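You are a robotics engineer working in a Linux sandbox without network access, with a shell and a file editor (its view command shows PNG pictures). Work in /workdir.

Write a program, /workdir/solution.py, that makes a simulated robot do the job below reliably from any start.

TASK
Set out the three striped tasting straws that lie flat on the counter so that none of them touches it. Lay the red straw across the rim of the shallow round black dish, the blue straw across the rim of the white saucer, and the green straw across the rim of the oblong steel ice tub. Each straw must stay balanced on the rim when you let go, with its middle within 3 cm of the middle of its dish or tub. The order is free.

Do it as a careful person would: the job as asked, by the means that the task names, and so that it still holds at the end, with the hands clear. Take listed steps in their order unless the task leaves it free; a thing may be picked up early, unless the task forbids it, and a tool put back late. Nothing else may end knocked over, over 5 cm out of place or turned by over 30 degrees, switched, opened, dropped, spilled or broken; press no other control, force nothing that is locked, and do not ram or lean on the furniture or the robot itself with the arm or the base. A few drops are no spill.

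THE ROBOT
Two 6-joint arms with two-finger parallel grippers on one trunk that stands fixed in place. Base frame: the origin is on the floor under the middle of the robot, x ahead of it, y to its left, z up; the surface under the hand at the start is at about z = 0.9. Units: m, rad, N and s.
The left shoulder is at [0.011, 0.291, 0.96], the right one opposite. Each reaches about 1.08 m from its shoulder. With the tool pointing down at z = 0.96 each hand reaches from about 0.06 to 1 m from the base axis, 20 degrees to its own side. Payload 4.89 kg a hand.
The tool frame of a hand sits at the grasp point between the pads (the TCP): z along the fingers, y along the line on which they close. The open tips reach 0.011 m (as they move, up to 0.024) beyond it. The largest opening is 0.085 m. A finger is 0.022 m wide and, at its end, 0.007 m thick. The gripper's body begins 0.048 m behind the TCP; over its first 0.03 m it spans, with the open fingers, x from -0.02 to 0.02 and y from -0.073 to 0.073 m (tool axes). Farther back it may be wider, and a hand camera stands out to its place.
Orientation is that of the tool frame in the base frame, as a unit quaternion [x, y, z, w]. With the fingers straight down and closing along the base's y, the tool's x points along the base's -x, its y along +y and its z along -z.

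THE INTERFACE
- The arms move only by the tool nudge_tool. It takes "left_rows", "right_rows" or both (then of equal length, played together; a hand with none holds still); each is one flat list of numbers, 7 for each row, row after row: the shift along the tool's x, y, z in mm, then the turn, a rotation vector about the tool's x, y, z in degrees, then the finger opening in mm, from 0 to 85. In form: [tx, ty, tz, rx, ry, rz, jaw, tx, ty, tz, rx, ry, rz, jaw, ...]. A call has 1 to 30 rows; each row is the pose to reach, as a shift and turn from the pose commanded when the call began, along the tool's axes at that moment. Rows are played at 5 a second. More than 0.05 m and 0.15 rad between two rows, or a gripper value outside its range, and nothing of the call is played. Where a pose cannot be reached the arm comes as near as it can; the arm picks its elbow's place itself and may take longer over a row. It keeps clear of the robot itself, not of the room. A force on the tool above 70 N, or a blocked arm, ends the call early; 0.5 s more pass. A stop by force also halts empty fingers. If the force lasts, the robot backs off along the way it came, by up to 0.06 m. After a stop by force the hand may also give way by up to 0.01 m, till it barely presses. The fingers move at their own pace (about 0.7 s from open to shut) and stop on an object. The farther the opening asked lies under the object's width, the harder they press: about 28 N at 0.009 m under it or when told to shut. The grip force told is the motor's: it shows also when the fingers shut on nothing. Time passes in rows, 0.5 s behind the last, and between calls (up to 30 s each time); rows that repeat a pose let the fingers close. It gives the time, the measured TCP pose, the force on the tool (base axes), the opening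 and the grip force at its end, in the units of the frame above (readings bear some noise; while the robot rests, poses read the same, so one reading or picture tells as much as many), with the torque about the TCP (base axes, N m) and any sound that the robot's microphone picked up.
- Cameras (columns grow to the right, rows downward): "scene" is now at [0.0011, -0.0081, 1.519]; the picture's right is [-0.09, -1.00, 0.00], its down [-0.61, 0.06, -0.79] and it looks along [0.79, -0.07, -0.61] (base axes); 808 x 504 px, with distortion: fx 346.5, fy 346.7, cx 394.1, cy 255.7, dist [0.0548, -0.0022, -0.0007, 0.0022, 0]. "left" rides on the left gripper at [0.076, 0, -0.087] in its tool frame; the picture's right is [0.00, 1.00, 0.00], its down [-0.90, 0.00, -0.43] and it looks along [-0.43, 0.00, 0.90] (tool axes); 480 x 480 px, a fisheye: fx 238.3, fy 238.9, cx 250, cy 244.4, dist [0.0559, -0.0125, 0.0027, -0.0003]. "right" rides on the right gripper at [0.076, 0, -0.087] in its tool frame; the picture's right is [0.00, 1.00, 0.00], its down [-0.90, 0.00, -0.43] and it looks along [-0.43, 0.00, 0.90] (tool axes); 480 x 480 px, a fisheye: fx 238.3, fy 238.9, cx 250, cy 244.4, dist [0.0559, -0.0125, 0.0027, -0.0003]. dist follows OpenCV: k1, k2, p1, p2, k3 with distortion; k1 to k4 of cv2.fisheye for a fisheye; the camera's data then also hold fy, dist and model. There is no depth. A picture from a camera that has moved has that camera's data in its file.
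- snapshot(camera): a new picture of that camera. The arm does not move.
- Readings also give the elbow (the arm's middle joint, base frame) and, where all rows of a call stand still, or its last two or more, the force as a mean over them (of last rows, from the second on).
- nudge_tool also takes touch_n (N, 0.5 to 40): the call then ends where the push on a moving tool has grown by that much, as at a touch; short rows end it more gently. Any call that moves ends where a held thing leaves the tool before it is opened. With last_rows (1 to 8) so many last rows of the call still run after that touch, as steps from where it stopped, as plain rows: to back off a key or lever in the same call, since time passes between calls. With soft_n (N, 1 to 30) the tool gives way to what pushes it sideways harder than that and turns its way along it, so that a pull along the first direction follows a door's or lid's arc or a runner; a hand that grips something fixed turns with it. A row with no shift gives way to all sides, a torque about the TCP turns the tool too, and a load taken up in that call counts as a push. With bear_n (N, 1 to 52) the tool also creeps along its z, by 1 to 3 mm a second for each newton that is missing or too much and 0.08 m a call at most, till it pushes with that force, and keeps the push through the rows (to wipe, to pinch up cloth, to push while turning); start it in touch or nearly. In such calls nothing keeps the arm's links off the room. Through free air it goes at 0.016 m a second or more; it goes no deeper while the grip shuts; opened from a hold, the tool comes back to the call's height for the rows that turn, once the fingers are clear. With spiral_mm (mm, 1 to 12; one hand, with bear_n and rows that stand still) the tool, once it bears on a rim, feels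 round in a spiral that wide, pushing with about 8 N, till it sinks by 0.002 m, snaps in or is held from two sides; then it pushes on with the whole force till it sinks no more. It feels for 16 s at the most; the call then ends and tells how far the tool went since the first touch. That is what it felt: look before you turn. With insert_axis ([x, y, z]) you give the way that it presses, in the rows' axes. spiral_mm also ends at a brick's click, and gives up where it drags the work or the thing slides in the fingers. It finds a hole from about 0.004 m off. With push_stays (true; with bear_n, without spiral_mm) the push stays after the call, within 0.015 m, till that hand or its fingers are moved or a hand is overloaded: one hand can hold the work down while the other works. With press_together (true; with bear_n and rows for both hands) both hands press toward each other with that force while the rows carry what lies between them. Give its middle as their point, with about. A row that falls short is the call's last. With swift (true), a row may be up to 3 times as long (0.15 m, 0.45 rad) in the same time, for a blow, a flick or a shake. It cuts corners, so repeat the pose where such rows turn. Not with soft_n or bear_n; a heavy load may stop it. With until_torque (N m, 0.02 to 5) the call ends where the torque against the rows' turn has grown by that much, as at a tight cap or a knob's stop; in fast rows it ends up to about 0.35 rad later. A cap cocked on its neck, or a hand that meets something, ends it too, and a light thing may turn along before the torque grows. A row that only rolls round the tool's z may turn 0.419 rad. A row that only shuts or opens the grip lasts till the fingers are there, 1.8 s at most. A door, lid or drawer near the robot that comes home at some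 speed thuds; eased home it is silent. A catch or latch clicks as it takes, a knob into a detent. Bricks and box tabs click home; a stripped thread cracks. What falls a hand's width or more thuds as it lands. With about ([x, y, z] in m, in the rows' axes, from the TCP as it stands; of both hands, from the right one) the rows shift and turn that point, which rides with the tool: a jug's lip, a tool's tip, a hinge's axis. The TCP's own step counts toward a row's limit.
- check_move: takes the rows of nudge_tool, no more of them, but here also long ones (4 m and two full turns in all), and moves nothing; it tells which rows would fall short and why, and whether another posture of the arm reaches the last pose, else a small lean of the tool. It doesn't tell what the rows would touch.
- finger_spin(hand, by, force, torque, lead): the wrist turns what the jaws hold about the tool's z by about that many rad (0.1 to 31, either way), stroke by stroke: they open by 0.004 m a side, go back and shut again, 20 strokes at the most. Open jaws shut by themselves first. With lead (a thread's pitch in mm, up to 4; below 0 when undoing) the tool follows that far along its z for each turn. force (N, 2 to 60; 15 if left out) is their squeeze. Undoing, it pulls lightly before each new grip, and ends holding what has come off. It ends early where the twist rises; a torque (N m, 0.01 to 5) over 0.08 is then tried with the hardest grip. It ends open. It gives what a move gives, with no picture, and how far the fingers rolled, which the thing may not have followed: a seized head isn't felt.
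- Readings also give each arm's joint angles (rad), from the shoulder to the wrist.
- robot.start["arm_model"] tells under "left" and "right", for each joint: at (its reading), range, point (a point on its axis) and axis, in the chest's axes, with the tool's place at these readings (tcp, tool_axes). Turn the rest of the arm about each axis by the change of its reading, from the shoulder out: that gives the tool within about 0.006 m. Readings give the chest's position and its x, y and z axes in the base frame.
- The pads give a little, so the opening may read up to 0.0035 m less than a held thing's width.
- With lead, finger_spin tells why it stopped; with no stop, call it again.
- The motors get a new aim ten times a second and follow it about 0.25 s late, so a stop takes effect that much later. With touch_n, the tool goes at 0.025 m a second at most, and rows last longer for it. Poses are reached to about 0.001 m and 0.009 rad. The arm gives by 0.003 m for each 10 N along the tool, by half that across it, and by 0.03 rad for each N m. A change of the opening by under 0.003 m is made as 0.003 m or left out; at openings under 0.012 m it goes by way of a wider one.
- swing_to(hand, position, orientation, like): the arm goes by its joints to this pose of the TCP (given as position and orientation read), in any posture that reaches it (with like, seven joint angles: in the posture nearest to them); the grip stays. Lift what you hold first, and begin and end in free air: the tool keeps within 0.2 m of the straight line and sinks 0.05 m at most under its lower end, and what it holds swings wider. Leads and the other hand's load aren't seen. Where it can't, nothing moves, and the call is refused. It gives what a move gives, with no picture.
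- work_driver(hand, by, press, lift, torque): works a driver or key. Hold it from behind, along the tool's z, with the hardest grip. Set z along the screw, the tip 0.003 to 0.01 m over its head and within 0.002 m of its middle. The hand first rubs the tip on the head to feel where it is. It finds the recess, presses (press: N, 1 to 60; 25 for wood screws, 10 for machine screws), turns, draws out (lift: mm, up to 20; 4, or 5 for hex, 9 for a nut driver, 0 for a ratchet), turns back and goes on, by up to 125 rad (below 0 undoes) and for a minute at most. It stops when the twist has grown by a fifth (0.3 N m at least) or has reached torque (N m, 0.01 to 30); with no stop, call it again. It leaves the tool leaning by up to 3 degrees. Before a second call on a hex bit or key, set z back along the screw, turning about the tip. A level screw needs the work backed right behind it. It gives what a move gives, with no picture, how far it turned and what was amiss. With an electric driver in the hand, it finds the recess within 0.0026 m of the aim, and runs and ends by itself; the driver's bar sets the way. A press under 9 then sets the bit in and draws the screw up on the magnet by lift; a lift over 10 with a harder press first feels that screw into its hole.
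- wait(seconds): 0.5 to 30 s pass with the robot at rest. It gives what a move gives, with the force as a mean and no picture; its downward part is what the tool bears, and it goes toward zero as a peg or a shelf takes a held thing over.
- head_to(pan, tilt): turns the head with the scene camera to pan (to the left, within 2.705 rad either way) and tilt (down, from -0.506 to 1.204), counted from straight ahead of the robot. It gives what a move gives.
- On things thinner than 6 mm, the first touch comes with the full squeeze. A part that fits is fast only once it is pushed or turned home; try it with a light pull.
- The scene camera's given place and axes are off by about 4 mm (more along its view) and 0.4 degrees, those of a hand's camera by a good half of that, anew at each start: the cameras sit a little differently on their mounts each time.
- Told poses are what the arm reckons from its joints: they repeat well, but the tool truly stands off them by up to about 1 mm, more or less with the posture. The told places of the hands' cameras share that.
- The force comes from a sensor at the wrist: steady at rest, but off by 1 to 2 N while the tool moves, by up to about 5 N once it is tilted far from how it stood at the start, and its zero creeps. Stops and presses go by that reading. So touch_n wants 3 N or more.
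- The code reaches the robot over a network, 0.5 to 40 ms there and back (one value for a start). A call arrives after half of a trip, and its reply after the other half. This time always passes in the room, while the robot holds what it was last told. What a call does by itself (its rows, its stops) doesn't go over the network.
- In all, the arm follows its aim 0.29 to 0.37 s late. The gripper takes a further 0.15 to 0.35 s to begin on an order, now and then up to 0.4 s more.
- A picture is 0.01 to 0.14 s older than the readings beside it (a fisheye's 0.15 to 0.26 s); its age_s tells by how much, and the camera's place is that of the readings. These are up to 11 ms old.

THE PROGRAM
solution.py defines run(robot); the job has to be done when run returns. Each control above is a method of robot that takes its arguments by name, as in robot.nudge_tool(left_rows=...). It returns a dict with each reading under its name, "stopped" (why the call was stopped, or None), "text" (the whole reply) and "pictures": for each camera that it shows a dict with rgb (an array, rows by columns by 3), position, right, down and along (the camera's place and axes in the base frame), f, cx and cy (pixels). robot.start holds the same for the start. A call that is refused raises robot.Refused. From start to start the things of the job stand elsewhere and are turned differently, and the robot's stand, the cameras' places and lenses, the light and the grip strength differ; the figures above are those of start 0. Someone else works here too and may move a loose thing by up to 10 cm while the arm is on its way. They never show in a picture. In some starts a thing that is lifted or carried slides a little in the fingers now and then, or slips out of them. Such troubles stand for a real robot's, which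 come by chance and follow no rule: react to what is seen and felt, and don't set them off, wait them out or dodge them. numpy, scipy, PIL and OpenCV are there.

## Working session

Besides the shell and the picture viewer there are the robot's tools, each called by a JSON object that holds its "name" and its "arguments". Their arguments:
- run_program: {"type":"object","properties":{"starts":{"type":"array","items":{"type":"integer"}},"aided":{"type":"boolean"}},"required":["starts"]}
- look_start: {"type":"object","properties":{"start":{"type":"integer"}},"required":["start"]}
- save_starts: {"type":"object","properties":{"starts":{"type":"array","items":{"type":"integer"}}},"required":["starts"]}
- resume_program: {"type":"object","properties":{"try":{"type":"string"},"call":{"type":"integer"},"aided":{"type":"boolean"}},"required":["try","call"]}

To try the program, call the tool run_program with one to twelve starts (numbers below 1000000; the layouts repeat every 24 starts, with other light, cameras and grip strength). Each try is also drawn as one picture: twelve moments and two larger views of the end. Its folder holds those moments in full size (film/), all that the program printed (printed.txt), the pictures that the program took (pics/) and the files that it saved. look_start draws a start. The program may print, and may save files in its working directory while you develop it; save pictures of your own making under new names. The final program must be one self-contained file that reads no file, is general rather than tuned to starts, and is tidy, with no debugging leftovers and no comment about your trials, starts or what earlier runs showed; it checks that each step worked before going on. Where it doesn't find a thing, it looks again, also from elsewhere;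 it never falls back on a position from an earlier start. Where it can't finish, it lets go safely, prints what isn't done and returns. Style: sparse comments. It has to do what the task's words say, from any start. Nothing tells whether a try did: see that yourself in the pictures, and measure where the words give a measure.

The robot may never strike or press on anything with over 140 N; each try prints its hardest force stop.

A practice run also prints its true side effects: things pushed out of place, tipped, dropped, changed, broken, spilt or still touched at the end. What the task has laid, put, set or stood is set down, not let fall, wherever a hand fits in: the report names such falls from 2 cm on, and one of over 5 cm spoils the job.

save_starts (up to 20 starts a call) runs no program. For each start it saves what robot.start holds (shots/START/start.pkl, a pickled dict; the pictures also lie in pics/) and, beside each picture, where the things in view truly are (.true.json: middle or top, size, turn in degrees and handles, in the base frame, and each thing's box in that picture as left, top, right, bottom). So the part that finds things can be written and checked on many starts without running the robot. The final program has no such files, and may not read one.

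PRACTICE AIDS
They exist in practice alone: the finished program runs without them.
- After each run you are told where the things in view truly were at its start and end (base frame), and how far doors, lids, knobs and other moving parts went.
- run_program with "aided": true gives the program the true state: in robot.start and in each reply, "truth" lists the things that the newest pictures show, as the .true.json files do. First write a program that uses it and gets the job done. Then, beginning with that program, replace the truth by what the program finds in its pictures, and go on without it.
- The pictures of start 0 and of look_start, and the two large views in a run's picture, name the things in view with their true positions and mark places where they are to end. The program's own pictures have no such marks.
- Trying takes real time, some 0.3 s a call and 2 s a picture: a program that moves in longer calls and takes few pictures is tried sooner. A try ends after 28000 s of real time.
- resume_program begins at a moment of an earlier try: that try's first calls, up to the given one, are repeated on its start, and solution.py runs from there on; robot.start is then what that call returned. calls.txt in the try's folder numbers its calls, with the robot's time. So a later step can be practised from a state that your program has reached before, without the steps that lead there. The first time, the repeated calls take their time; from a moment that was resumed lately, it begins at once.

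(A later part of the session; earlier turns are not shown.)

{"name": "run_program", "arguments": {"starts": [19992,21001,21986,22995,24004,24989,25998,27007,27992,29001,30010,30995]}}

```text
start 19992: the program ran to its end; ended at 247 s after 172 calls; force stops 0; side effects: none; picture: runs/030_start19992/film.png
truly, at the start (base frame, m): paper straw middle [0.627, -0.022, 0.903], turned -90.0 degrees; rimming dish middle [0.745, -0.02, 0.913], turned 20.0 degrees; paper straw middle [0.551, -0.218, 0.903], turned -90.0 degrees; saucer middle [0.855, -0.236, 0.91], turned 115.0 degrees; paper straw middle [0.587, -0.023, 0.903], turned -90.0 degrees; ice tub middle [0.522, 0.197, 0.925], turned 51.0 degrees; ice cube middle [0.506, 0.209, 0.917], turned 54.0 degrees; ice cube middle [0.538, 0.184, 0.917], turned 62.0 degrees; ice cube middle [0.534, 0.244, 0.917], turned 39.0 degrees; ice cube middle [0.565, 0.219, 0.917], turned 37.0 degrees; ice cube middle [0.479, 0.175, 0.917], turned 59.0 degrees; ice cube middle [0.51, 0.15, 0.917], turned 51.0 degrees; stemless glass middle [0.705, 0.342, 0.959], turned 52.0 degrees; sugar sachet middle [0.719, 0.212, 0.936]; sugar sachet middle [0.72, 0.165, 0.939]; sugar sachet middle [0.72, 0.259, 0.939]
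truly, at the end (base frame, m): paper straw middle [0.746, -0.022, 0.929], turned -90.0 degrees; rimming dish middle [0.745, -0.02, 0.913], turned 20.0 degrees; paper straw middle [0.855, -0.238, 0.923], turned -90.0 degrees; saucer middle [0.855, -0.236, 0.91], turned 115.0 degrees; paper straw middle [0.522, 0.195, 0.953], turned -70.0 degrees; ice tub middle [0.522, 0.197, 0.925], turned 51.0 degrees; sponge middle [0.61, -0.5, 0.916]; stemless glass middle [0.566, 0.77, 0.959], turned -43.0 degrees; stemless glass middle [0.638, 0.687, 0.959], turned -168.0 degrees; coaster middle [0.6, -0.68, 0.909], turned -70.0 degrees; coaster middle [0.6, -0.68, 0.903], turned -90.0 degrees; stemless glass middle [0.643, 0.601, 0.959], turned 67.0 degrees; stemless glass middle [0.65, 0.782, 0.959], turned 4.0 degrees; stemless glass middle [0.64, 0.51, 0.959], turned -58.0 degrees; wine glass middle [0.666, 0.866, 1.015], turned 145.0 degrees; stemless glass middle [0.722, 0.693, 0.959], turned -121.0 degrees
truly, parts that move: top counter drawer slides from 0 (shut) to 400 (open) mm: 0 at the start, 0 to 0 on the way, 0 at the end; kitchen scale tare button slides from 0 (shut) to 2 (open) mm: -0 at the start, -0 to -0 on the way, -0 at the end
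All three straws lie across their rims.

start 21001: the program ran to its end; ended at 282 s after 243 calls; force stops 0; side effects: none; picture: runs/030_start21001/film.png
truly, at the start (base frame, m): paper straw middle [0.531, 0.027, 0.903], turned -90.0 degrees; rimming dish middle [0.799, 0.013, 0.913], turned 173.0 degrees; paper straw middle [0.676, -0.253, 0.903], turned -90.0 degrees; saucer middle [0.933, -0.22, 0.91], turned 82.0 degrees; paper straw middle [0.638, -0.234, 0.903], turned -90.0 degrees; ice tub middle [0.582, 0.233, 0.925], turned -162.0 degrees; ice cube middle [0.546, 0.2, 0.917], turned -174.0 degrees; ice cube middle [0.588, 0.214, 0.917], turned -159.0 degrees; ice cube middle [0.534, 0.238, 0.917], turned -176.0 degrees; ice cube middle [0.576, 0.252, 0.917], turned -151.0 degrees; ice cube middle [0.63, 0.228, 0.917], turned -154.0 degrees; sponge middle [0.66, -0.45, 0.916]; ice cube middle [0.618, 0.266, 0.917], turned -162.0 degrees; sugar sachet middle [0.77, 0.215, 0.939]; sweetener sachet middle [0.778, 0.215, 0.94]; sugar sachet middle [0.769, 0.262, 0.936]
truly, at the end (base frame, m): paper straw middle [0.801, 0.012, 0.929], turned -90.0 degrees; rimming dish middle [0.799, 0.013, 0.913], turned 173.0 degrees; paper straw middle [0.934, -0.223, 0.923], turned -90.0 degrees; saucer middle [0.933, -0.22, 0.91], turned 82.0 degrees; paper straw middle [0.584, 0.236, 0.953], turned -90.0 degrees; ice tub middle [0.582, 0.233, 0.925], turned -162.0 degrees; sponge middle [0.66, -0.45, 0.916]; coaster middle [0.65, -0.63, 0.909], turned -70.0 degrees; coaster middle [0.65, -0.63, 0.903], turned -90.0 degrees; stemless glass middle [0.616, 0.82, 0.959], turned -43.0 degrees; stemless glass middle [0.688, 0.737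, 0.959], turned -168.0 degrees; stemless glass middle [0.693, 0.651, 0.959], turned 67.0 degrees; stemless glass middle [0.69, 0.56, 0.959], turned -58.0 degrees; highball glass middle [0.66, -0.77, 0.983], turned 161.0 degrees; stemless glass middle [0.7, 0.831, 0.959], turned 4.0 degrees
truly, parts that move: kitchen scale tare button slides from 0 (shut) to 2 (open) mm: -0 at the start, -0 to -0 on the way, -0 at the end; top counter drawer slides from 0 (shut) to 400 (open) mm: 0 at the start, 0 to 0 on the way, 0 at the end
Setback with the green straw: it slipped out of the fingers.
All three straws lie across their rims.

start 21986: the program ran to its end; ended at 324 s after 250 calls; force stops 0; side effects: none; picture: runs/030_start21986/film.png
truly, at the start (base frame, m): paper straw middle [0.509, -0.184, 0.903], turned -90.0 degrees; rimming dish middle [0.66, -0.261, 0.913], turned 4.0 degrees; paper straw middle [0.55, -0.207, 0.903], turned -90.0 degrees; saucer middle [0.922, -0.299, 0.91], turned -146.0 degrees; paper straw middle [0.489, -0.32, 0.903], turned -90.0 degrees; ice tub middle [0.545, 0.231, 0.925], turned -156.0 degrees; ice cube middle [0.513, 0.195, 0.917], turned -168.0 degrees; ice cube middle [0.553, 0.213, 0.917], turned -153.0 degrees; ice cube middle [0.497, 0.231, 0.917], turned -170.0 degrees; ice cube middle [0.537, 0.249, 0.917], turned -146.0 degrees; ice cube middle [0.593, 0.231, 0.917], turned -148.0 degrees; ice cube middle [0.577, 0.267, 0.917], turned -156.0 degrees; sugar sachet middle [0.72, 0.165, 0.939]; sweetener sachet middle [0.728, 0.165, 0.94]; sugar sachet middle [0.719, 0.212, 0.936]; sponge middle [0.61, -0.5, 0.916]
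truly, at the end (base frame, m): paper straw middle [0.662, -0.263, 0.929], turned -90.0 degrees; rimming dish middle [0.66, -0.261, 0.913], turned 3.0 degrees; paper straw middle [0.921, -0.3, 0.923], turned -90.0 degrees; saucer middle [0.922, -0.299, 0.91], turned -146.0 degrees; paper straw middle [0.547, 0.235, 0.953], turned -90.0 degrees; ice tub middle [0.545, 0.231, 0.925], turned -156.0 degrees; sponge middle [0.61, -0.5, 0.916]; stemless glass middle [0.566, 0.77, 0.959], turned -43.0 degrees; stemless glass middle [0.638, 0.687, 0.959], turned -168.0 degrees; coaster middle [0.6, -0.68, 0.909], turned -70.0 degrees; coaster middle [0.6, -0.68, 0.903], turned -90.0 degrees; stemless glass middle [0.642, 0.602, 0.959], turned 67.0 degrees; stemless glass middle [0.65, 0.782, 0.959], turned 4.0 degrees; stemless glass middle [0.64, 0.51, 0.959], turned -58.0 degrees; wine glass middle [0.666, 0.866, 1.015], turned 145.0 degrees; stemless glass middle [0.722, 0.693, 0.959], turned -121.0 degrees
truly, parts that move: kitchen scale tare button slides from 0 (shut) to 2 (open) mm: -0 at the start, -0 to -0 on the way, -0 at the end; top counter drawer slides from 0 (shut) to 400 (open) mm: 0 at the start, 0 to 0 on the way, 0 at the end
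Setback with the blue straw: it slipped out of the fingers.
Setback with the green straw: it slipped out of the fingers.
All three straws lie across their rims.

start 22995: the program ran to its end; ended at 273 s after 198 calls; force stops 0; side effects: none; picture: runs/030_start22995/film.png
truly, at the start (base frame, m): paper straw middle [0.447, -0.074, 0.903], turned -90.0 degrees; rimming dish middle [0.707, 0.056, 0.913], turned -3.0 degrees; paper straw middle [0.581, -0.089, 0.903], turned -90.0 degrees; saucer middle [0.816, -0.155, 0.91], turned 116.0 degrees; paper straw middle [0.539, -0.115, 0.903], turned -90.0 degrees; ice tub middle [0.476, 0.265, 0.925], turned 112.0 degrees; ice cube middle [0.511, 0.231, 0.917], turned 112.0 degrees; ice cube middle [0.474, 0.217, 0.917], turned 120.0 degrees; ice cube middle [0.495, 0.272, 0.917], turned 122.0 degrees; ice cube middle [0.457, 0.258, 0.917], turned 115.0 degrees; ice cube middle [0.478, 0.313, 0.917], turned 98.0 degrees; ice cube middle [0.441, 0.298, 0.917], turned 99.0 degrees; sugar sachet middle [0.67, 0.265, 0.939]; sweetener sachet middle [0.678, 0.265, 0.94]; sugar sachet middle [0.669, 0.312, 0.936]; sugar sachet middle [0.678, 0.312, 0.936]
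truly, at the end (base frame, m): paper straw middle [0.71, 0.054, 0.929], turned -90.0 degrees; rimming dish middle [0.707, 0.056, 0.913], turned -3.0 degrees; paper straw middle [0.816, -0.155, 0.923], turned -90.0 degrees; saucer middle [0.816, -0.155, 0.91], turned 116.0 degrees; paper straw middle [0.478, 0.265, 0.953], turned -79.0 degrees; ice tub middle [0.476, 0.265, 0.925], turned 112.0 degrees; sponge middle [0.56, -0.4, 0.916]; coaster middle [0.55, -0.58, 0.909], turned -70.0 degrees; coaster middle [0.55, -0.58, 0.903], turned -90.0 degrees; stemless glass middle [0.593, 0.701, 0.959], turned 67.0 degrees; stemless glass middle [0.59, 0.61, 0.959], turned -58.0 degrees; stemless glass middle [0.516, 0.87, 0.959], turned -43.0 degrees; stemless glass middle [0.588, 0.787, 0.959], turned -168.0 degrees; highball glass middle [0.56, -0.72, 0.983], turned 161.0 degrees; stemless glass middle [0.595, 0.523, 0.959], turned 177.0 degrees; kitchen scale tare button middle [0.714, -0.515, 0.919], slid to -0.0 (shut 0.0, open 0.002)
truly, parts that move: kitchen scale tare button slides from 0 (shut) to 2 (open) mm: -0 at the start, -0 to -0 on the way, -0 at the end; top counter drawer slides from 0 (shut) to 400 (open) mm: 0 at the start, 0 to 0 on the way, 0 at the end
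All three straws lie across their rims.

start 24004: the program ran to its end; ended at 264 s after 234 calls; force stops 0; side effects: none; picture: runs/030_start24004/film.png
truly, at the start (base frame, m): paper straw middle [0.548, -0.149, 0.903], turned -90.0 degrees; rimming dish middle [0.798, 0.077, 0.913], turned -66.0 degrees; paper straw middle [0.608, -0.09, 0.903], turned -90.0 degrees; saucer middle [0.75, -0.128, 0.91], turned 107.0 degrees; paper straw middle [0.492, 0.104, 0.903], turned -90.0 degrees; ice tub middle [0.591, 0.223, 0.925], turned -61.0 degrees; ice cube middle [0.552, 0.251, 0.917], turned -61.0 degrees; ice cube middle [0.587, 0.271, 0.917], turned -52.0 degrees; ice cube middle [0.574, 0.213, 0.917], turned -50.0 degrees; ice cube middle [0.608, 0.233, 0.917], turned -57.0 degrees; ice cube middle [0.595, 0.175, 0.917], turned -74.0 degrees; ice cube middle [0.63, 0.194, 0.917], turned -73.0 degrees; sugar sachet middle [0.72, 0.265, 0.939]; sugar sachet middle [0.719, 0.312, 0.936]; sweetener sachet middle [0.728, 0.265, 0.94]; receipt middle [0.662, 0.373, 0.901], its own corners [[0.646, 0.404, 0.9], [0.638, 0.347, 0.9], [0.678, 0.342, 0.9], [0.686, 0.398, 0.9]], 100% lying open
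truly, at the end (base frame, m): paper straw middle [0.799, 0.074, 0.929], turned -90.0 degrees; rimming dish middle [0.798, 0.077, 0.913], turned -66.0 degrees; paper straw middle [0.747, -0.128, 0.923], turned -90.0 degrees; saucer middle [0.752, -0.128, 0.91], turned 110.0 degrees; paper straw middle [0.592, 0.222, 0.953], turned -110.0 degrees; ice tub middle [0.591, 0.223, 0.925], turned -61.0 degrees; sponge middle [0.61, -0.4, 0.916]; coaster middle [0.6, -0.58, 0.909], turned -70.0 degrees; coaster middle [0.6, -0.58, 0.903], turned -90.0 degrees; stemless glass middle [0.566, 0.87, 0.959], turned -43.0 degrees; stemless glass middle [0.643, 0.701, 0.959], turned 67.0 degrees; stemless glass middle [0.64, 0.61, 0.959], turned -58.0 degrees; highball glass middle [0.61, -0.72, 0.983], turned 161.0 degrees; stemless glass middle [0.638, 0.787, 0.959], turned -168.0 degrees; stemless glass middle [0.645, 0.523, 0.959], turned 177.0 degrees; kitchen scale tare button middle [0.764, -0.515, 0.919], slid to -0.0 (shut 0.0, open 0.002)
truly, parts that move: kitchen scale tare button slides from 0 (shut) to 2 (open) mm: -0 at the start, -0 to -0 on the way, -0 at the end; top counter drawer slides from 0 (shut) to 400 (open) mm: 0 at the start, 0 to 0 on the way, 0 at the end
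All three straws lie across their rims.

start 24989: the program ran to its end; ended at 241 s after 183 calls; force stops 0; side effects: none; picture: runs/030_start24989/film.png
truly, at the start (base frame, m): paper straw middle [0.62, -0.066, 0.903], turned -90.0 degrees; rimming dish middle [0.868, -0.062, 0.913], turned -79.0 degrees; paper straw middle [0.498, -0.121, 0.903], turned -90.0 degrees; saucer middle [0.866, -0.266, 0.91], turned -149.0 degrees; paper straw middle [0.648, -0.302, 0.903], turned -90.0 degrees; ice tub middle [0.515, 0.163, 0.925], turned 101.0 degrees; sponge middle [0.61, -0.5, 0.916]; ice cube middle [0.495, 0.159, 0.917], turned 105.0 degrees; ice cube middle [0.487, 0.202, 0.917], turned 89.0 degrees; ice cube middle [0.504, 0.116, 0.917], turned 109.0 degrees; ice cube middle [0.535, 0.167, 0.917], turned 112.0 degrees; ice cube middle [0.526, 0.21, 0.917], turned 87.0 degrees; ice cube middle [0.543, 0.124, 0.917], turned 101.0 degrees; sugar sachet middle [0.72, 0.165, 0.939]; sweetener sachet middle [0.728, 0.165, 0.94]; sugar sachet middle [0.719, 0.212, 0.936]
truly, at the end (base frame, m): paper straw middle [0.87, -0.062, 0.929], turned -90.0 degrees; rimming dish middle [0.868, -0.062, 0.913], turned -79.0 degrees; paper straw middle [0.872, -0.269, 0.923], turned -105.0 degrees; saucer middle [0.866, -0.266, 0.91], turned -148.0 degrees; paper straw middle [0.518, 0.165, 0.953], turned -90.0 degrees; ice tub middle [0.515, 0.163, 0.925], turned 101.0 degrees; sponge middle [0.61, -0.5, 0.916]; stemless glass middle [0.566, 0.77, 0.959], turned -43.0 degrees; stemless glass middle [0.638, 0.687, 0.959], turned -168.0 degrees; coaster middle [0.6, -0.68, 0.909], turned -70.0 degrees; stemless glass middle [0.643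, 0.601, 0.959], turned 67.0 degrees; coaster middle [0.6, -0.68, 0.903], turned -90.0 degrees; stemless glass middle [0.65, 0.782, 0.959], turned 4.0 degrees; stemless glass middle [0.64, 0.51, 0.959], turned -58.0 degrees; wine glass middle [0.666, 0.866, 1.015], turned 145.0 degrees; stemless glass middle [0.722, 0.693, 0.959], turned -121.0 degrees
truly, parts that move: top counter drawer slides from 0 (shut) to 400 (open) mm: 0 at the start, 0 to 0 on the way, 0 at the end; kitchen scale tare button slides from 0 (shut) to 2 (open) mm: -0 at the start, -0 to -0 on the way, -0 at the end
All three straws lie across their rims.

start 25998: the program ran to its end; ended at 249 s after 189 calls; force stops 0; side effects: none; picture: runs/030_start25998/film.png
truly, at the start (base frame, m): paper straw middle [0.498, -0.128, 0.903], turned -90.0 degrees; rimming dish middle [0.851, -0.009, 0.913], turned -88.0 degrees; paper straw middle [0.577, -0.131, 0.903], turned -90.0 degrees; saucer middle [0.808, -0.319, 0.91], turned -69.0 degrees; paper straw middle [0.631, -0.118, 0.903], turned -90.0 degrees; ice tub middle [0.58, 0.108, 0.925], turned 71.0 degrees; ice cube middle [0.547, 0.073, 0.917], turned 80.0 degrees; ice cube middle [0.561, 0.114, 0.917], turned 75.0 degrees; ice cube middle [0.575, 0.156, 0.917], turned 59.0 degrees; ice cube middle [0.585, 0.06, 0.917], turned 71.0 degrees; ice cube middle [0.599, 0.102, 0.917], turned 82.0 degrees; ice cube middle [0.613, 0.143, 0.917], turned 58.0 degrees; sugar sachet middle [0.72, 0.165, 0.939]; sweetener sachet middle [0.728, 0.165, 0.94]; sponge middle [0.61, -0.5, 0.916]; sugar sachet middle [0.719, 0.212, 0.936]
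truly, at the end (base frame, m): paper straw middle [0.854, -0.011, 0.929], turned -90.0 degrees; rimming dish middle [0.851, -0.009, 0.913], turned -88.0 degrees; paper straw middle [0.809, -0.318, 0.923], turned -90.0 degrees; saucer middle [0.808, -0.319, 0.91], turned -69.0 degrees; paper straw middle [0.581, 0.105, 0.953], turned -100.0 degrees; ice tub middle [0.58, 0.108, 0.925], turned 71.0 degrees; sponge middle [0.61, -0.5, 0.916]; stemless glass middle [0.566, 0.77, 0.959], turned -43.0 degrees; stemless glass middle [0.638, 0.687, 0.959], turned -168.0 degrees; coaster middle [0.6, -0.68, 0.909], turned -70.0 degrees; coaster middle [0.6, -0.68, 0.903], turned -90.0 degrees; stemless glass middle [0.643, 0.601, 0.959], turned 67.0 degrees; stemless glass middle [0.65, 0.782, 0.959], turned 4.0 degrees; stemless glass middle [0.64, 0.51, 0.959], turned -58.0 degrees; wine glass middle [0.666, 0.866, 1.015], turned 145.0 degrees; stemless glass middle [0.722, 0.693, 0.959], turned -121.0 degrees
truly, parts that move: top counter drawer slides from 0 (shut) to 400 (open) mm: 0 at the start, 0 to 0 on the way, 0 at the end; kitchen scale tare button slides from 0 (shut) to 2 (open) mm: -0 at the start, -0 to -0 on the way, -0 at the end
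All three straws lie across their rims.

start 27007: the program ran to its end; ended at 274 s after 232 calls; force stops 0; side effects: none; picture: runs/030_start27007/film.png
truly, at the start (base frame, m): paper straw middle [0.486, -0.103, 0.903], turned -90.0 degrees; rimming dish middle [0.755, 0.025, 0.913], turned -110.0 degrees; paper straw middle [0.567, -0.107, 0.903], turned -90.0 degrees; saucer middle [0.932, -0.203, 0.91], turned 142.0 degrees; paper straw middle [0.602, -0.139, 0.903], turned -90.0 degrees; ice tub middle [0.535, 0.272, 0.925], turned 147.0 degrees; ice cube middle [0.561, 0.231, 0.917], turned 155.0 degrees; ice cube middle [0.524, 0.255, 0.917], turned 150.0 degrees; ice cube middle [0.583, 0.265, 0.917], turned 147.0 degrees; ice cube middle [0.546, 0.289, 0.917], turned 157.0 degrees; ice cube middle [0.487, 0.279, 0.917], turned 135.0 degrees; ice cube middle [0.509, 0.313, 0.917], turned 133.0 degrees; sugar sachet middle [0.72, 0.265, 0.939]; sponge middle [0.61, -0.4, 0.916]; sweetener sachet middle [0.728, 0.265, 0.94]; sugar sachet middle [0.719, 0.312, 0.936]
truly, at the end (base frame, m): paper straw middle [0.758, 0.021, 0.929], turned -90.0 degrees; rimming dish middle [0.755, 0.025, 0.913], turned -110.0 degrees; paper straw middle [0.935, -0.205, 0.923], turned -90.0 degrees; saucer middle [0.932, -0.203, 0.91], turned 142.0 degrees; paper straw middle [0.537, 0.269, 0.953], turned -90.0 degrees; ice tub middle [0.535, 0.272, 0.925], turned 147.0 degrees; sponge middle [0.61, -0.4, 0.916]; coaster middle [0.6, -0.58, 0.909], turned -70.0 degrees; coaster middle [0.6, -0.58, 0.903], turned -90.0 degrees; stemless glass middle [0.643, 0.701, 0.959], turned 67.0 degrees; highball glass middle [0.61, -0.72,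 0.983], turned 161.0 degrees; stemless glass middle [0.64, 0.61, 0.959], turned -58.0 degrees; stemless glass middle [0.638, 0.787, 0.959], turned -168.0 degrees; stemless glass middle [0.645, 0.523, 0.959], turned 177.0 degrees; kitchen scale tare button middle [0.764, -0.515, 0.919], slid to -0.0 (shut 0.0, open 0.002); stemless glass middle [0.726, 0.704, 0.959], turned 114.0 degrees
truly, parts that move: kitchen scale tare button slides from 0 (shut) to 2 (open) mm: -0 at the start, -0 to -0 on the way, -0 at the end; top counter drawer slides from 0 (shut) to 400 (open) mm: 0 at the start, 0 to 0 on the way, 0 at the end
All three straws lie across their rims.

start 27992: the program ran to its end; ended at 254 s after 179 calls; force stops 0; side effects: none; picture: runs/030_start27992/film.png
truly, at the start (base frame, m): paper straw middle [0.431, 0.041, 0.903], turned -90.0 degrees; rimming dish middle [0.761, 0.01, 0.913], turned 49.0 degrees; paper straw middle [0.561, -0.038, 0.903], turned -90.0 degrees; saucer middle [0.712, -0.199, 0.91], turned 175.0 degrees; paper straw middle [0.488, -0.2, 0.903], turned -90.0 degrees; ice tub middle [0.464, 0.247, 0.925], turned 115.0 degrees; ice cube middle [0.501, 0.216, 0.917], turned 115.0 degrees; ice cube middle [0.465, 0.199, 0.917], turned 123.0 degrees; ice cube middle [0.482, 0.255, 0.917], turned 126.0 degrees; sugar sachet middle [0.67, 0.215, 0.939]; ice cube middle [0.446, 0.238, 0.917], turned 119.0 degrees; sweetener sachet middle [0.678, 0.215, 0.94]; sugar sachet middle [0.669, 0.262, 0.936]; ice cube middle [0.463, 0.295, 0.917], turned 101.0 degrees; sugar sachet middle [0.678, 0.262, 0.936]; ice cube middle [0.427, 0.278, 0.917], turned 103.0 degrees
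truly, at the end (base frame, m): paper straw middle [0.765, 0.007, 0.929], turned -90.0 degrees; rimming dish middle [0.761, 0.01, 0.913], turned 49.0 degrees; paper straw middle [0.71, -0.201, 0.923], turned -90.0 degrees; saucer middle [0.712, -0.199, 0.91], turned 175.0 degrees; paper straw middle [0.466, 0.245, 0.953], turned -125.0 degrees; ice tub middle [0.464, 0.247, 0.925], turned 115.0 degrees; sponge middle [0.56, -0.45, 0.916]; stemless glass middle [0.516, 0.82, 0.959], turned -43.0 degrees; coaster middle [0.55, -0.63, 0.909], turned -70.0 degrees; coaster middle [0.55, -0.63, 0.903], turned -90.0 degrees; stemless glass middle [0.593, 0.651, 0.959], turned 67.0 degrees; stemless glass middle [0.588, 0.737, 0.959], turned -168.0 degrees; stemless glass middle [0.59, 0.56, 0.959], turned -58.0 degrees; stemless glass middle [0.6, 0.832, 0.959], turned 4.0 degrees; kitchen scale tare button middle [0.714, -0.565, 0.919], slid to -0.0 (shut 0.0, open 0.002); highball glass middle [0.56, -0.77, 0.983], turned 161.0 degrees
truly, parts that move: kitchen scale tare button slides from 0 (shut) to 2 (open) mm: -0 at the start, -0 to -0 on the way, -0 at the end; top counter drawer slides from 0 (shut) to 400 (open) mm: 0 at the start, 0 to 0 on the way, 0 at the end
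All three straws lie across their rims.

start 29001: the program ran to its end; ended at 240 s after 168 calls; force stops 0; side effects: none; picture: runs/030_start29001/film.png
truly, at the start (base frame, m): paper straw middle [0.484, -0.156, 0.903], turned -90.0 degrees; rimming dish middle [0.775, -0.099, 0.913], turned 81.0 degrees; paper straw middle [0.556, -0.248, 0.903], turned -90.0 degrees; saucer middle [0.886, -0.316, 0.91], turned -18.0 degrees; paper straw middle [0.574, -0.205, 0.903], turned -90.0 degrees; ice tub middle [0.578, 0.159, 0.925], turned 1.0 degrees; ice cube middle [0.535, 0.138, 0.917], turned 1.0 degrees; ice cube middle [0.534, 0.178, 0.917], turned 9.0 degrees; ice cube middle [0.578, 0.139, 0.917], turned 12.0 degrees; ice cube middle [0.578, 0.179, 0.917], turned 5.0 degrees; ice cube middle [0.622, 0.14, 0.917], turned -13.0 degrees; ice cube middle [0.621, 0.18, 0.917], turned -11.0 degrees; sponge middle [0.61, -0.5, 0.916]; sugar sachet middle [0.72, 0.165, 0.939]; sweetener sachet middle [0.728, 0.165, 0.94]; sugar sachet middle [0.719, 0.212, 0.936]
truly, at the end (base frame, m): paper straw middle [0.779, -0.1, 0.929], turned -90.0 degrees; rimming dish middle [0.775, -0.099, 0.913], turned 81.0 degrees; paper straw middle [0.891, -0.318, 0.923], turned -90.0 degrees; saucer middle [0.886, -0.316, 0.91], turned -18.0 degrees; paper straw middle [0.579, 0.158, 0.953], turned -90.0 degrees; ice tub middle [0.578, 0.159, 0.925], turned 1.0 degrees; sponge middle [0.61, -0.5, 0.916]; stemless glass middle [0.566, 0.77, 0.959], turned -43.0 degrees; stemless glass middle [0.638, 0.687, 0.959], turned -168.0 degrees; coaster middle [0.6, -0.68, 0.909], turned -70.0 degrees; stemless glass middle [0.642, 0.602, 0.959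], turned 67.0 degrees; coaster middle [0.6, -0.68, 0.903], turned -90.0 degrees; stemless glass middle [0.65, 0.782, 0.959], turned 4.0 degrees; stemless glass middle [0.64, 0.51, 0.959], turned -58.0 degrees; wine glass middle [0.666, 0.866, 1.015], turned 145.0 degrees; stemless glass middle [0.722, 0.693, 0.959], turned -121.0 degrees
truly, parts that move: top counter drawer slides from 0 (shut) to 400 (open) mm: 0 at the start, 0 to 0 on the way, 0 at the end; kitchen scale tare button slides from 0 (shut) to 2 (open) mm: -0 at the start, -0 to -0 on the way, -0 at the end
All three straws lie across their rims.

start 30010: the program ran to its end; ended at 246 s after 187 calls; force stops 0; side effects: none; picture: runs/030_start30010/film.png
truly, at the start (base frame, m): paper straw middle [0.575, -0.097, 0.903], turned -90.0 degrees; rimming dish middle [0.791, 0.012, 0.913], turned -111.0 degrees; paper straw middle [0.437, -0.017, 0.903], turned -90.0 degrees; saucer middle [0.739, -0.264, 0.91], turned -2.0 degrees; paper straw middle [0.637, -0.115, 0.903], turned -90.0 degrees; ice tub middle [0.526, 0.232, 0.925], turned 103.0 degrees; sugar sachet middle [0.669, 0.262, 0.936]; sugar sachet middle [0.678, 0.262, 0.936]; sugar sachet middle [0.67, 0.309, 0.939]; sugar sachet middle [0.67, 0.215, 0.939]; sweetener sachet middle [0.678, 0.309, 0.94]; sweetener sachet middle [0.678, 0.215, 0.94]; stemless glass middle [0.655, 0.392, 0.959], turned 52.0 degrees; sugar sachet middle [0.746, 0.262, 0.953]; sugar sachet middle [0.753, 0.262, 0.953]; ice cube middle [0.545, 0.237, 0.917], turned 114.0 degrees
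truly, at the end (base frame, m): paper straw middle [0.795, 0.013, 0.929], turned -90.0 degrees; rimming dish middle [0.791, 0.012, 0.913], turned -111.0 degrees; paper straw middle [0.742, -0.264, 0.923], turned -90.0 degrees; saucer middle [0.739, -0.264, 0.91], turned -2.0 degrees; paper straw middle [0.529, 0.23, 0.953], turned -90.0 degrees; ice tub middle [0.526, 0.232, 0.925], turned 103.0 degrees; sponge middle [0.56, -0.45, 0.916]; stemless glass middle [0.516, 0.82, 0.959], turned -43.0 degrees; coaster middle [0.55, -0.63, 0.909], turned -70.0 degrees; coaster middle [0.55, -0.63, 0.903], turned -90.0 degrees; stemless glass middle [0.593, 0.651, 0.959], turned 67.0 degrees; stemless glass middle [0.588, 0.737, 0.959], turned -168.0 degrees; stemless glass middle [0.59, 0.56, 0.959], turned -58.0 degrees; stemless glass middle [0.6, 0.832, 0.959], turned 4.0 degrees; kitchen scale tare button middle [0.714, -0.565, 0.919], slid to -0.0 (shut 0.0, open 0.002); highball glass middle [0.56, -0.77, 0.983], turned 161.0 degrees
truly, parts that move: kitchen scale tare button slides from 0 (shut) to 2 (open) mm: -0 at the start, -0 to -0 on the way, -0 at the end; top counter drawer slides from 0 (shut) to 400 (open) mm: 0 at the start, 0 to 0 on the way, 0 at the end
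All three straws lie across their rims.

start 30995: the program ran to its end; ended at 294 s after 214 calls; force stops 0; side effects: none; picture: runs/030_start30995/film.png
truly, at the start (base frame, m): paper straw middle [0.484, -0.117, 0.903], turned -90.0 degrees; rimming dish middle [0.831, 0.069, 0.913], turned -163.0 degrees; paper straw middle [0.512, -0.132, 0.903], turned -90.0 degrees; saucer middle [0.757, -0.261, 0.91], turned 134.0 degrees; paper straw middle [0.592, -0.268, 0.903], turned -90.0 degrees; ice tub middle [0.523, 0.143, 0.925], turned 153.0 degrees; ice cube middle [0.514, 0.125, 0.917], turned 156.0 degrees; ice cube middle [0.475, 0.145, 0.917], turned 141.0 degrees; ice cube middle [0.553, 0.105, 0.917], turned 161.0 degrees; ice cube middle [0.532, 0.161, 0.917], turned 163.0 degrees; ice cube middle [0.493, 0.181, 0.917], turned 139.0 degrees; ice cube middle [0.571, 0.141, 0.917], turned 153.0 degrees; sponge middle [0.61, -0.45, 0.916]; sugar sachet middle [0.72, 0.215, 0.939]; sweetener sachet middle [0.728, 0.215, 0.94]; sugar sachet middle [0.719, 0.262, 0.936]
truly, at the end (base frame, m): paper straw middle [0.835, 0.068, 0.929], turned -100.0 degrees; rimming dish middle [0.831, 0.069, 0.913], turned -163.0 degrees; paper straw middle [0.755, -0.264, 0.923], turned -90.0 degrees; saucer middle [0.757, -0.261, 0.91], turned 134.0 degrees; paper straw middle [0.524, 0.141, 0.953], turned -90.0 degrees; ice tub middle [0.523, 0.143, 0.925], turned 153.0 degrees; sponge middle [0.61, -0.45, 0.916]; coaster middle [0.6, -0.63, 0.909], turned -70.0 degrees; stemless glass middle [0.566, 0.82, 0.959], turned -43.0 degrees; coaster middle [0.6, -0.63, 0.903], turned -90.0 degrees; stemless glass middle [0.638, 0.737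, 0.959], turned -168.0 degrees; stemless glass middle [0.643, 0.651, 0.959], turned 67.0 degrees; stemless glass middle [0.64, 0.56, 0.959], turned -58.0 degrees; stemless glass middle [0.65, 0.832, 0.959], turned 4.0 degrees; highball glass middle [0.61, -0.77, 0.983], turned 161.0 degrees; kitchen scale tare button middle [0.764, -0.565, 0.919], slid to -0.0 (shut 0.0, open 0.002)
truly, parts that move: kitchen scale tare button slides from 0 (shut) to 2 (open) mm: -0 at the start, -0 to -0 on the way, -0 at the end; top counter drawer slides from 0 (shut) to 400 (open) mm: 0 at the start, 0 to 0 on the way, 0 at the end
All three straws lie across their rims.
```

```bash
cd /workdir && ls runs | tail -20 && wc -l solution.py && diff solution.py dev/final_v3.py && echo same && ls runs/030_start21986
```

```text
027_start9
028_start12
028_start18
028_start19
029_start11
029_start4
029_start6
029_start9
030_start19992
030_start21001
030_start21986
030_start22995
030_start24004
030_start24989
030_start25998
030_start27007
030_start27992
030_start29001
030_start30010
030_start30995
875 solution.py
same
calls.txt
film
film.png
pics
printed.txt
solution.py
```

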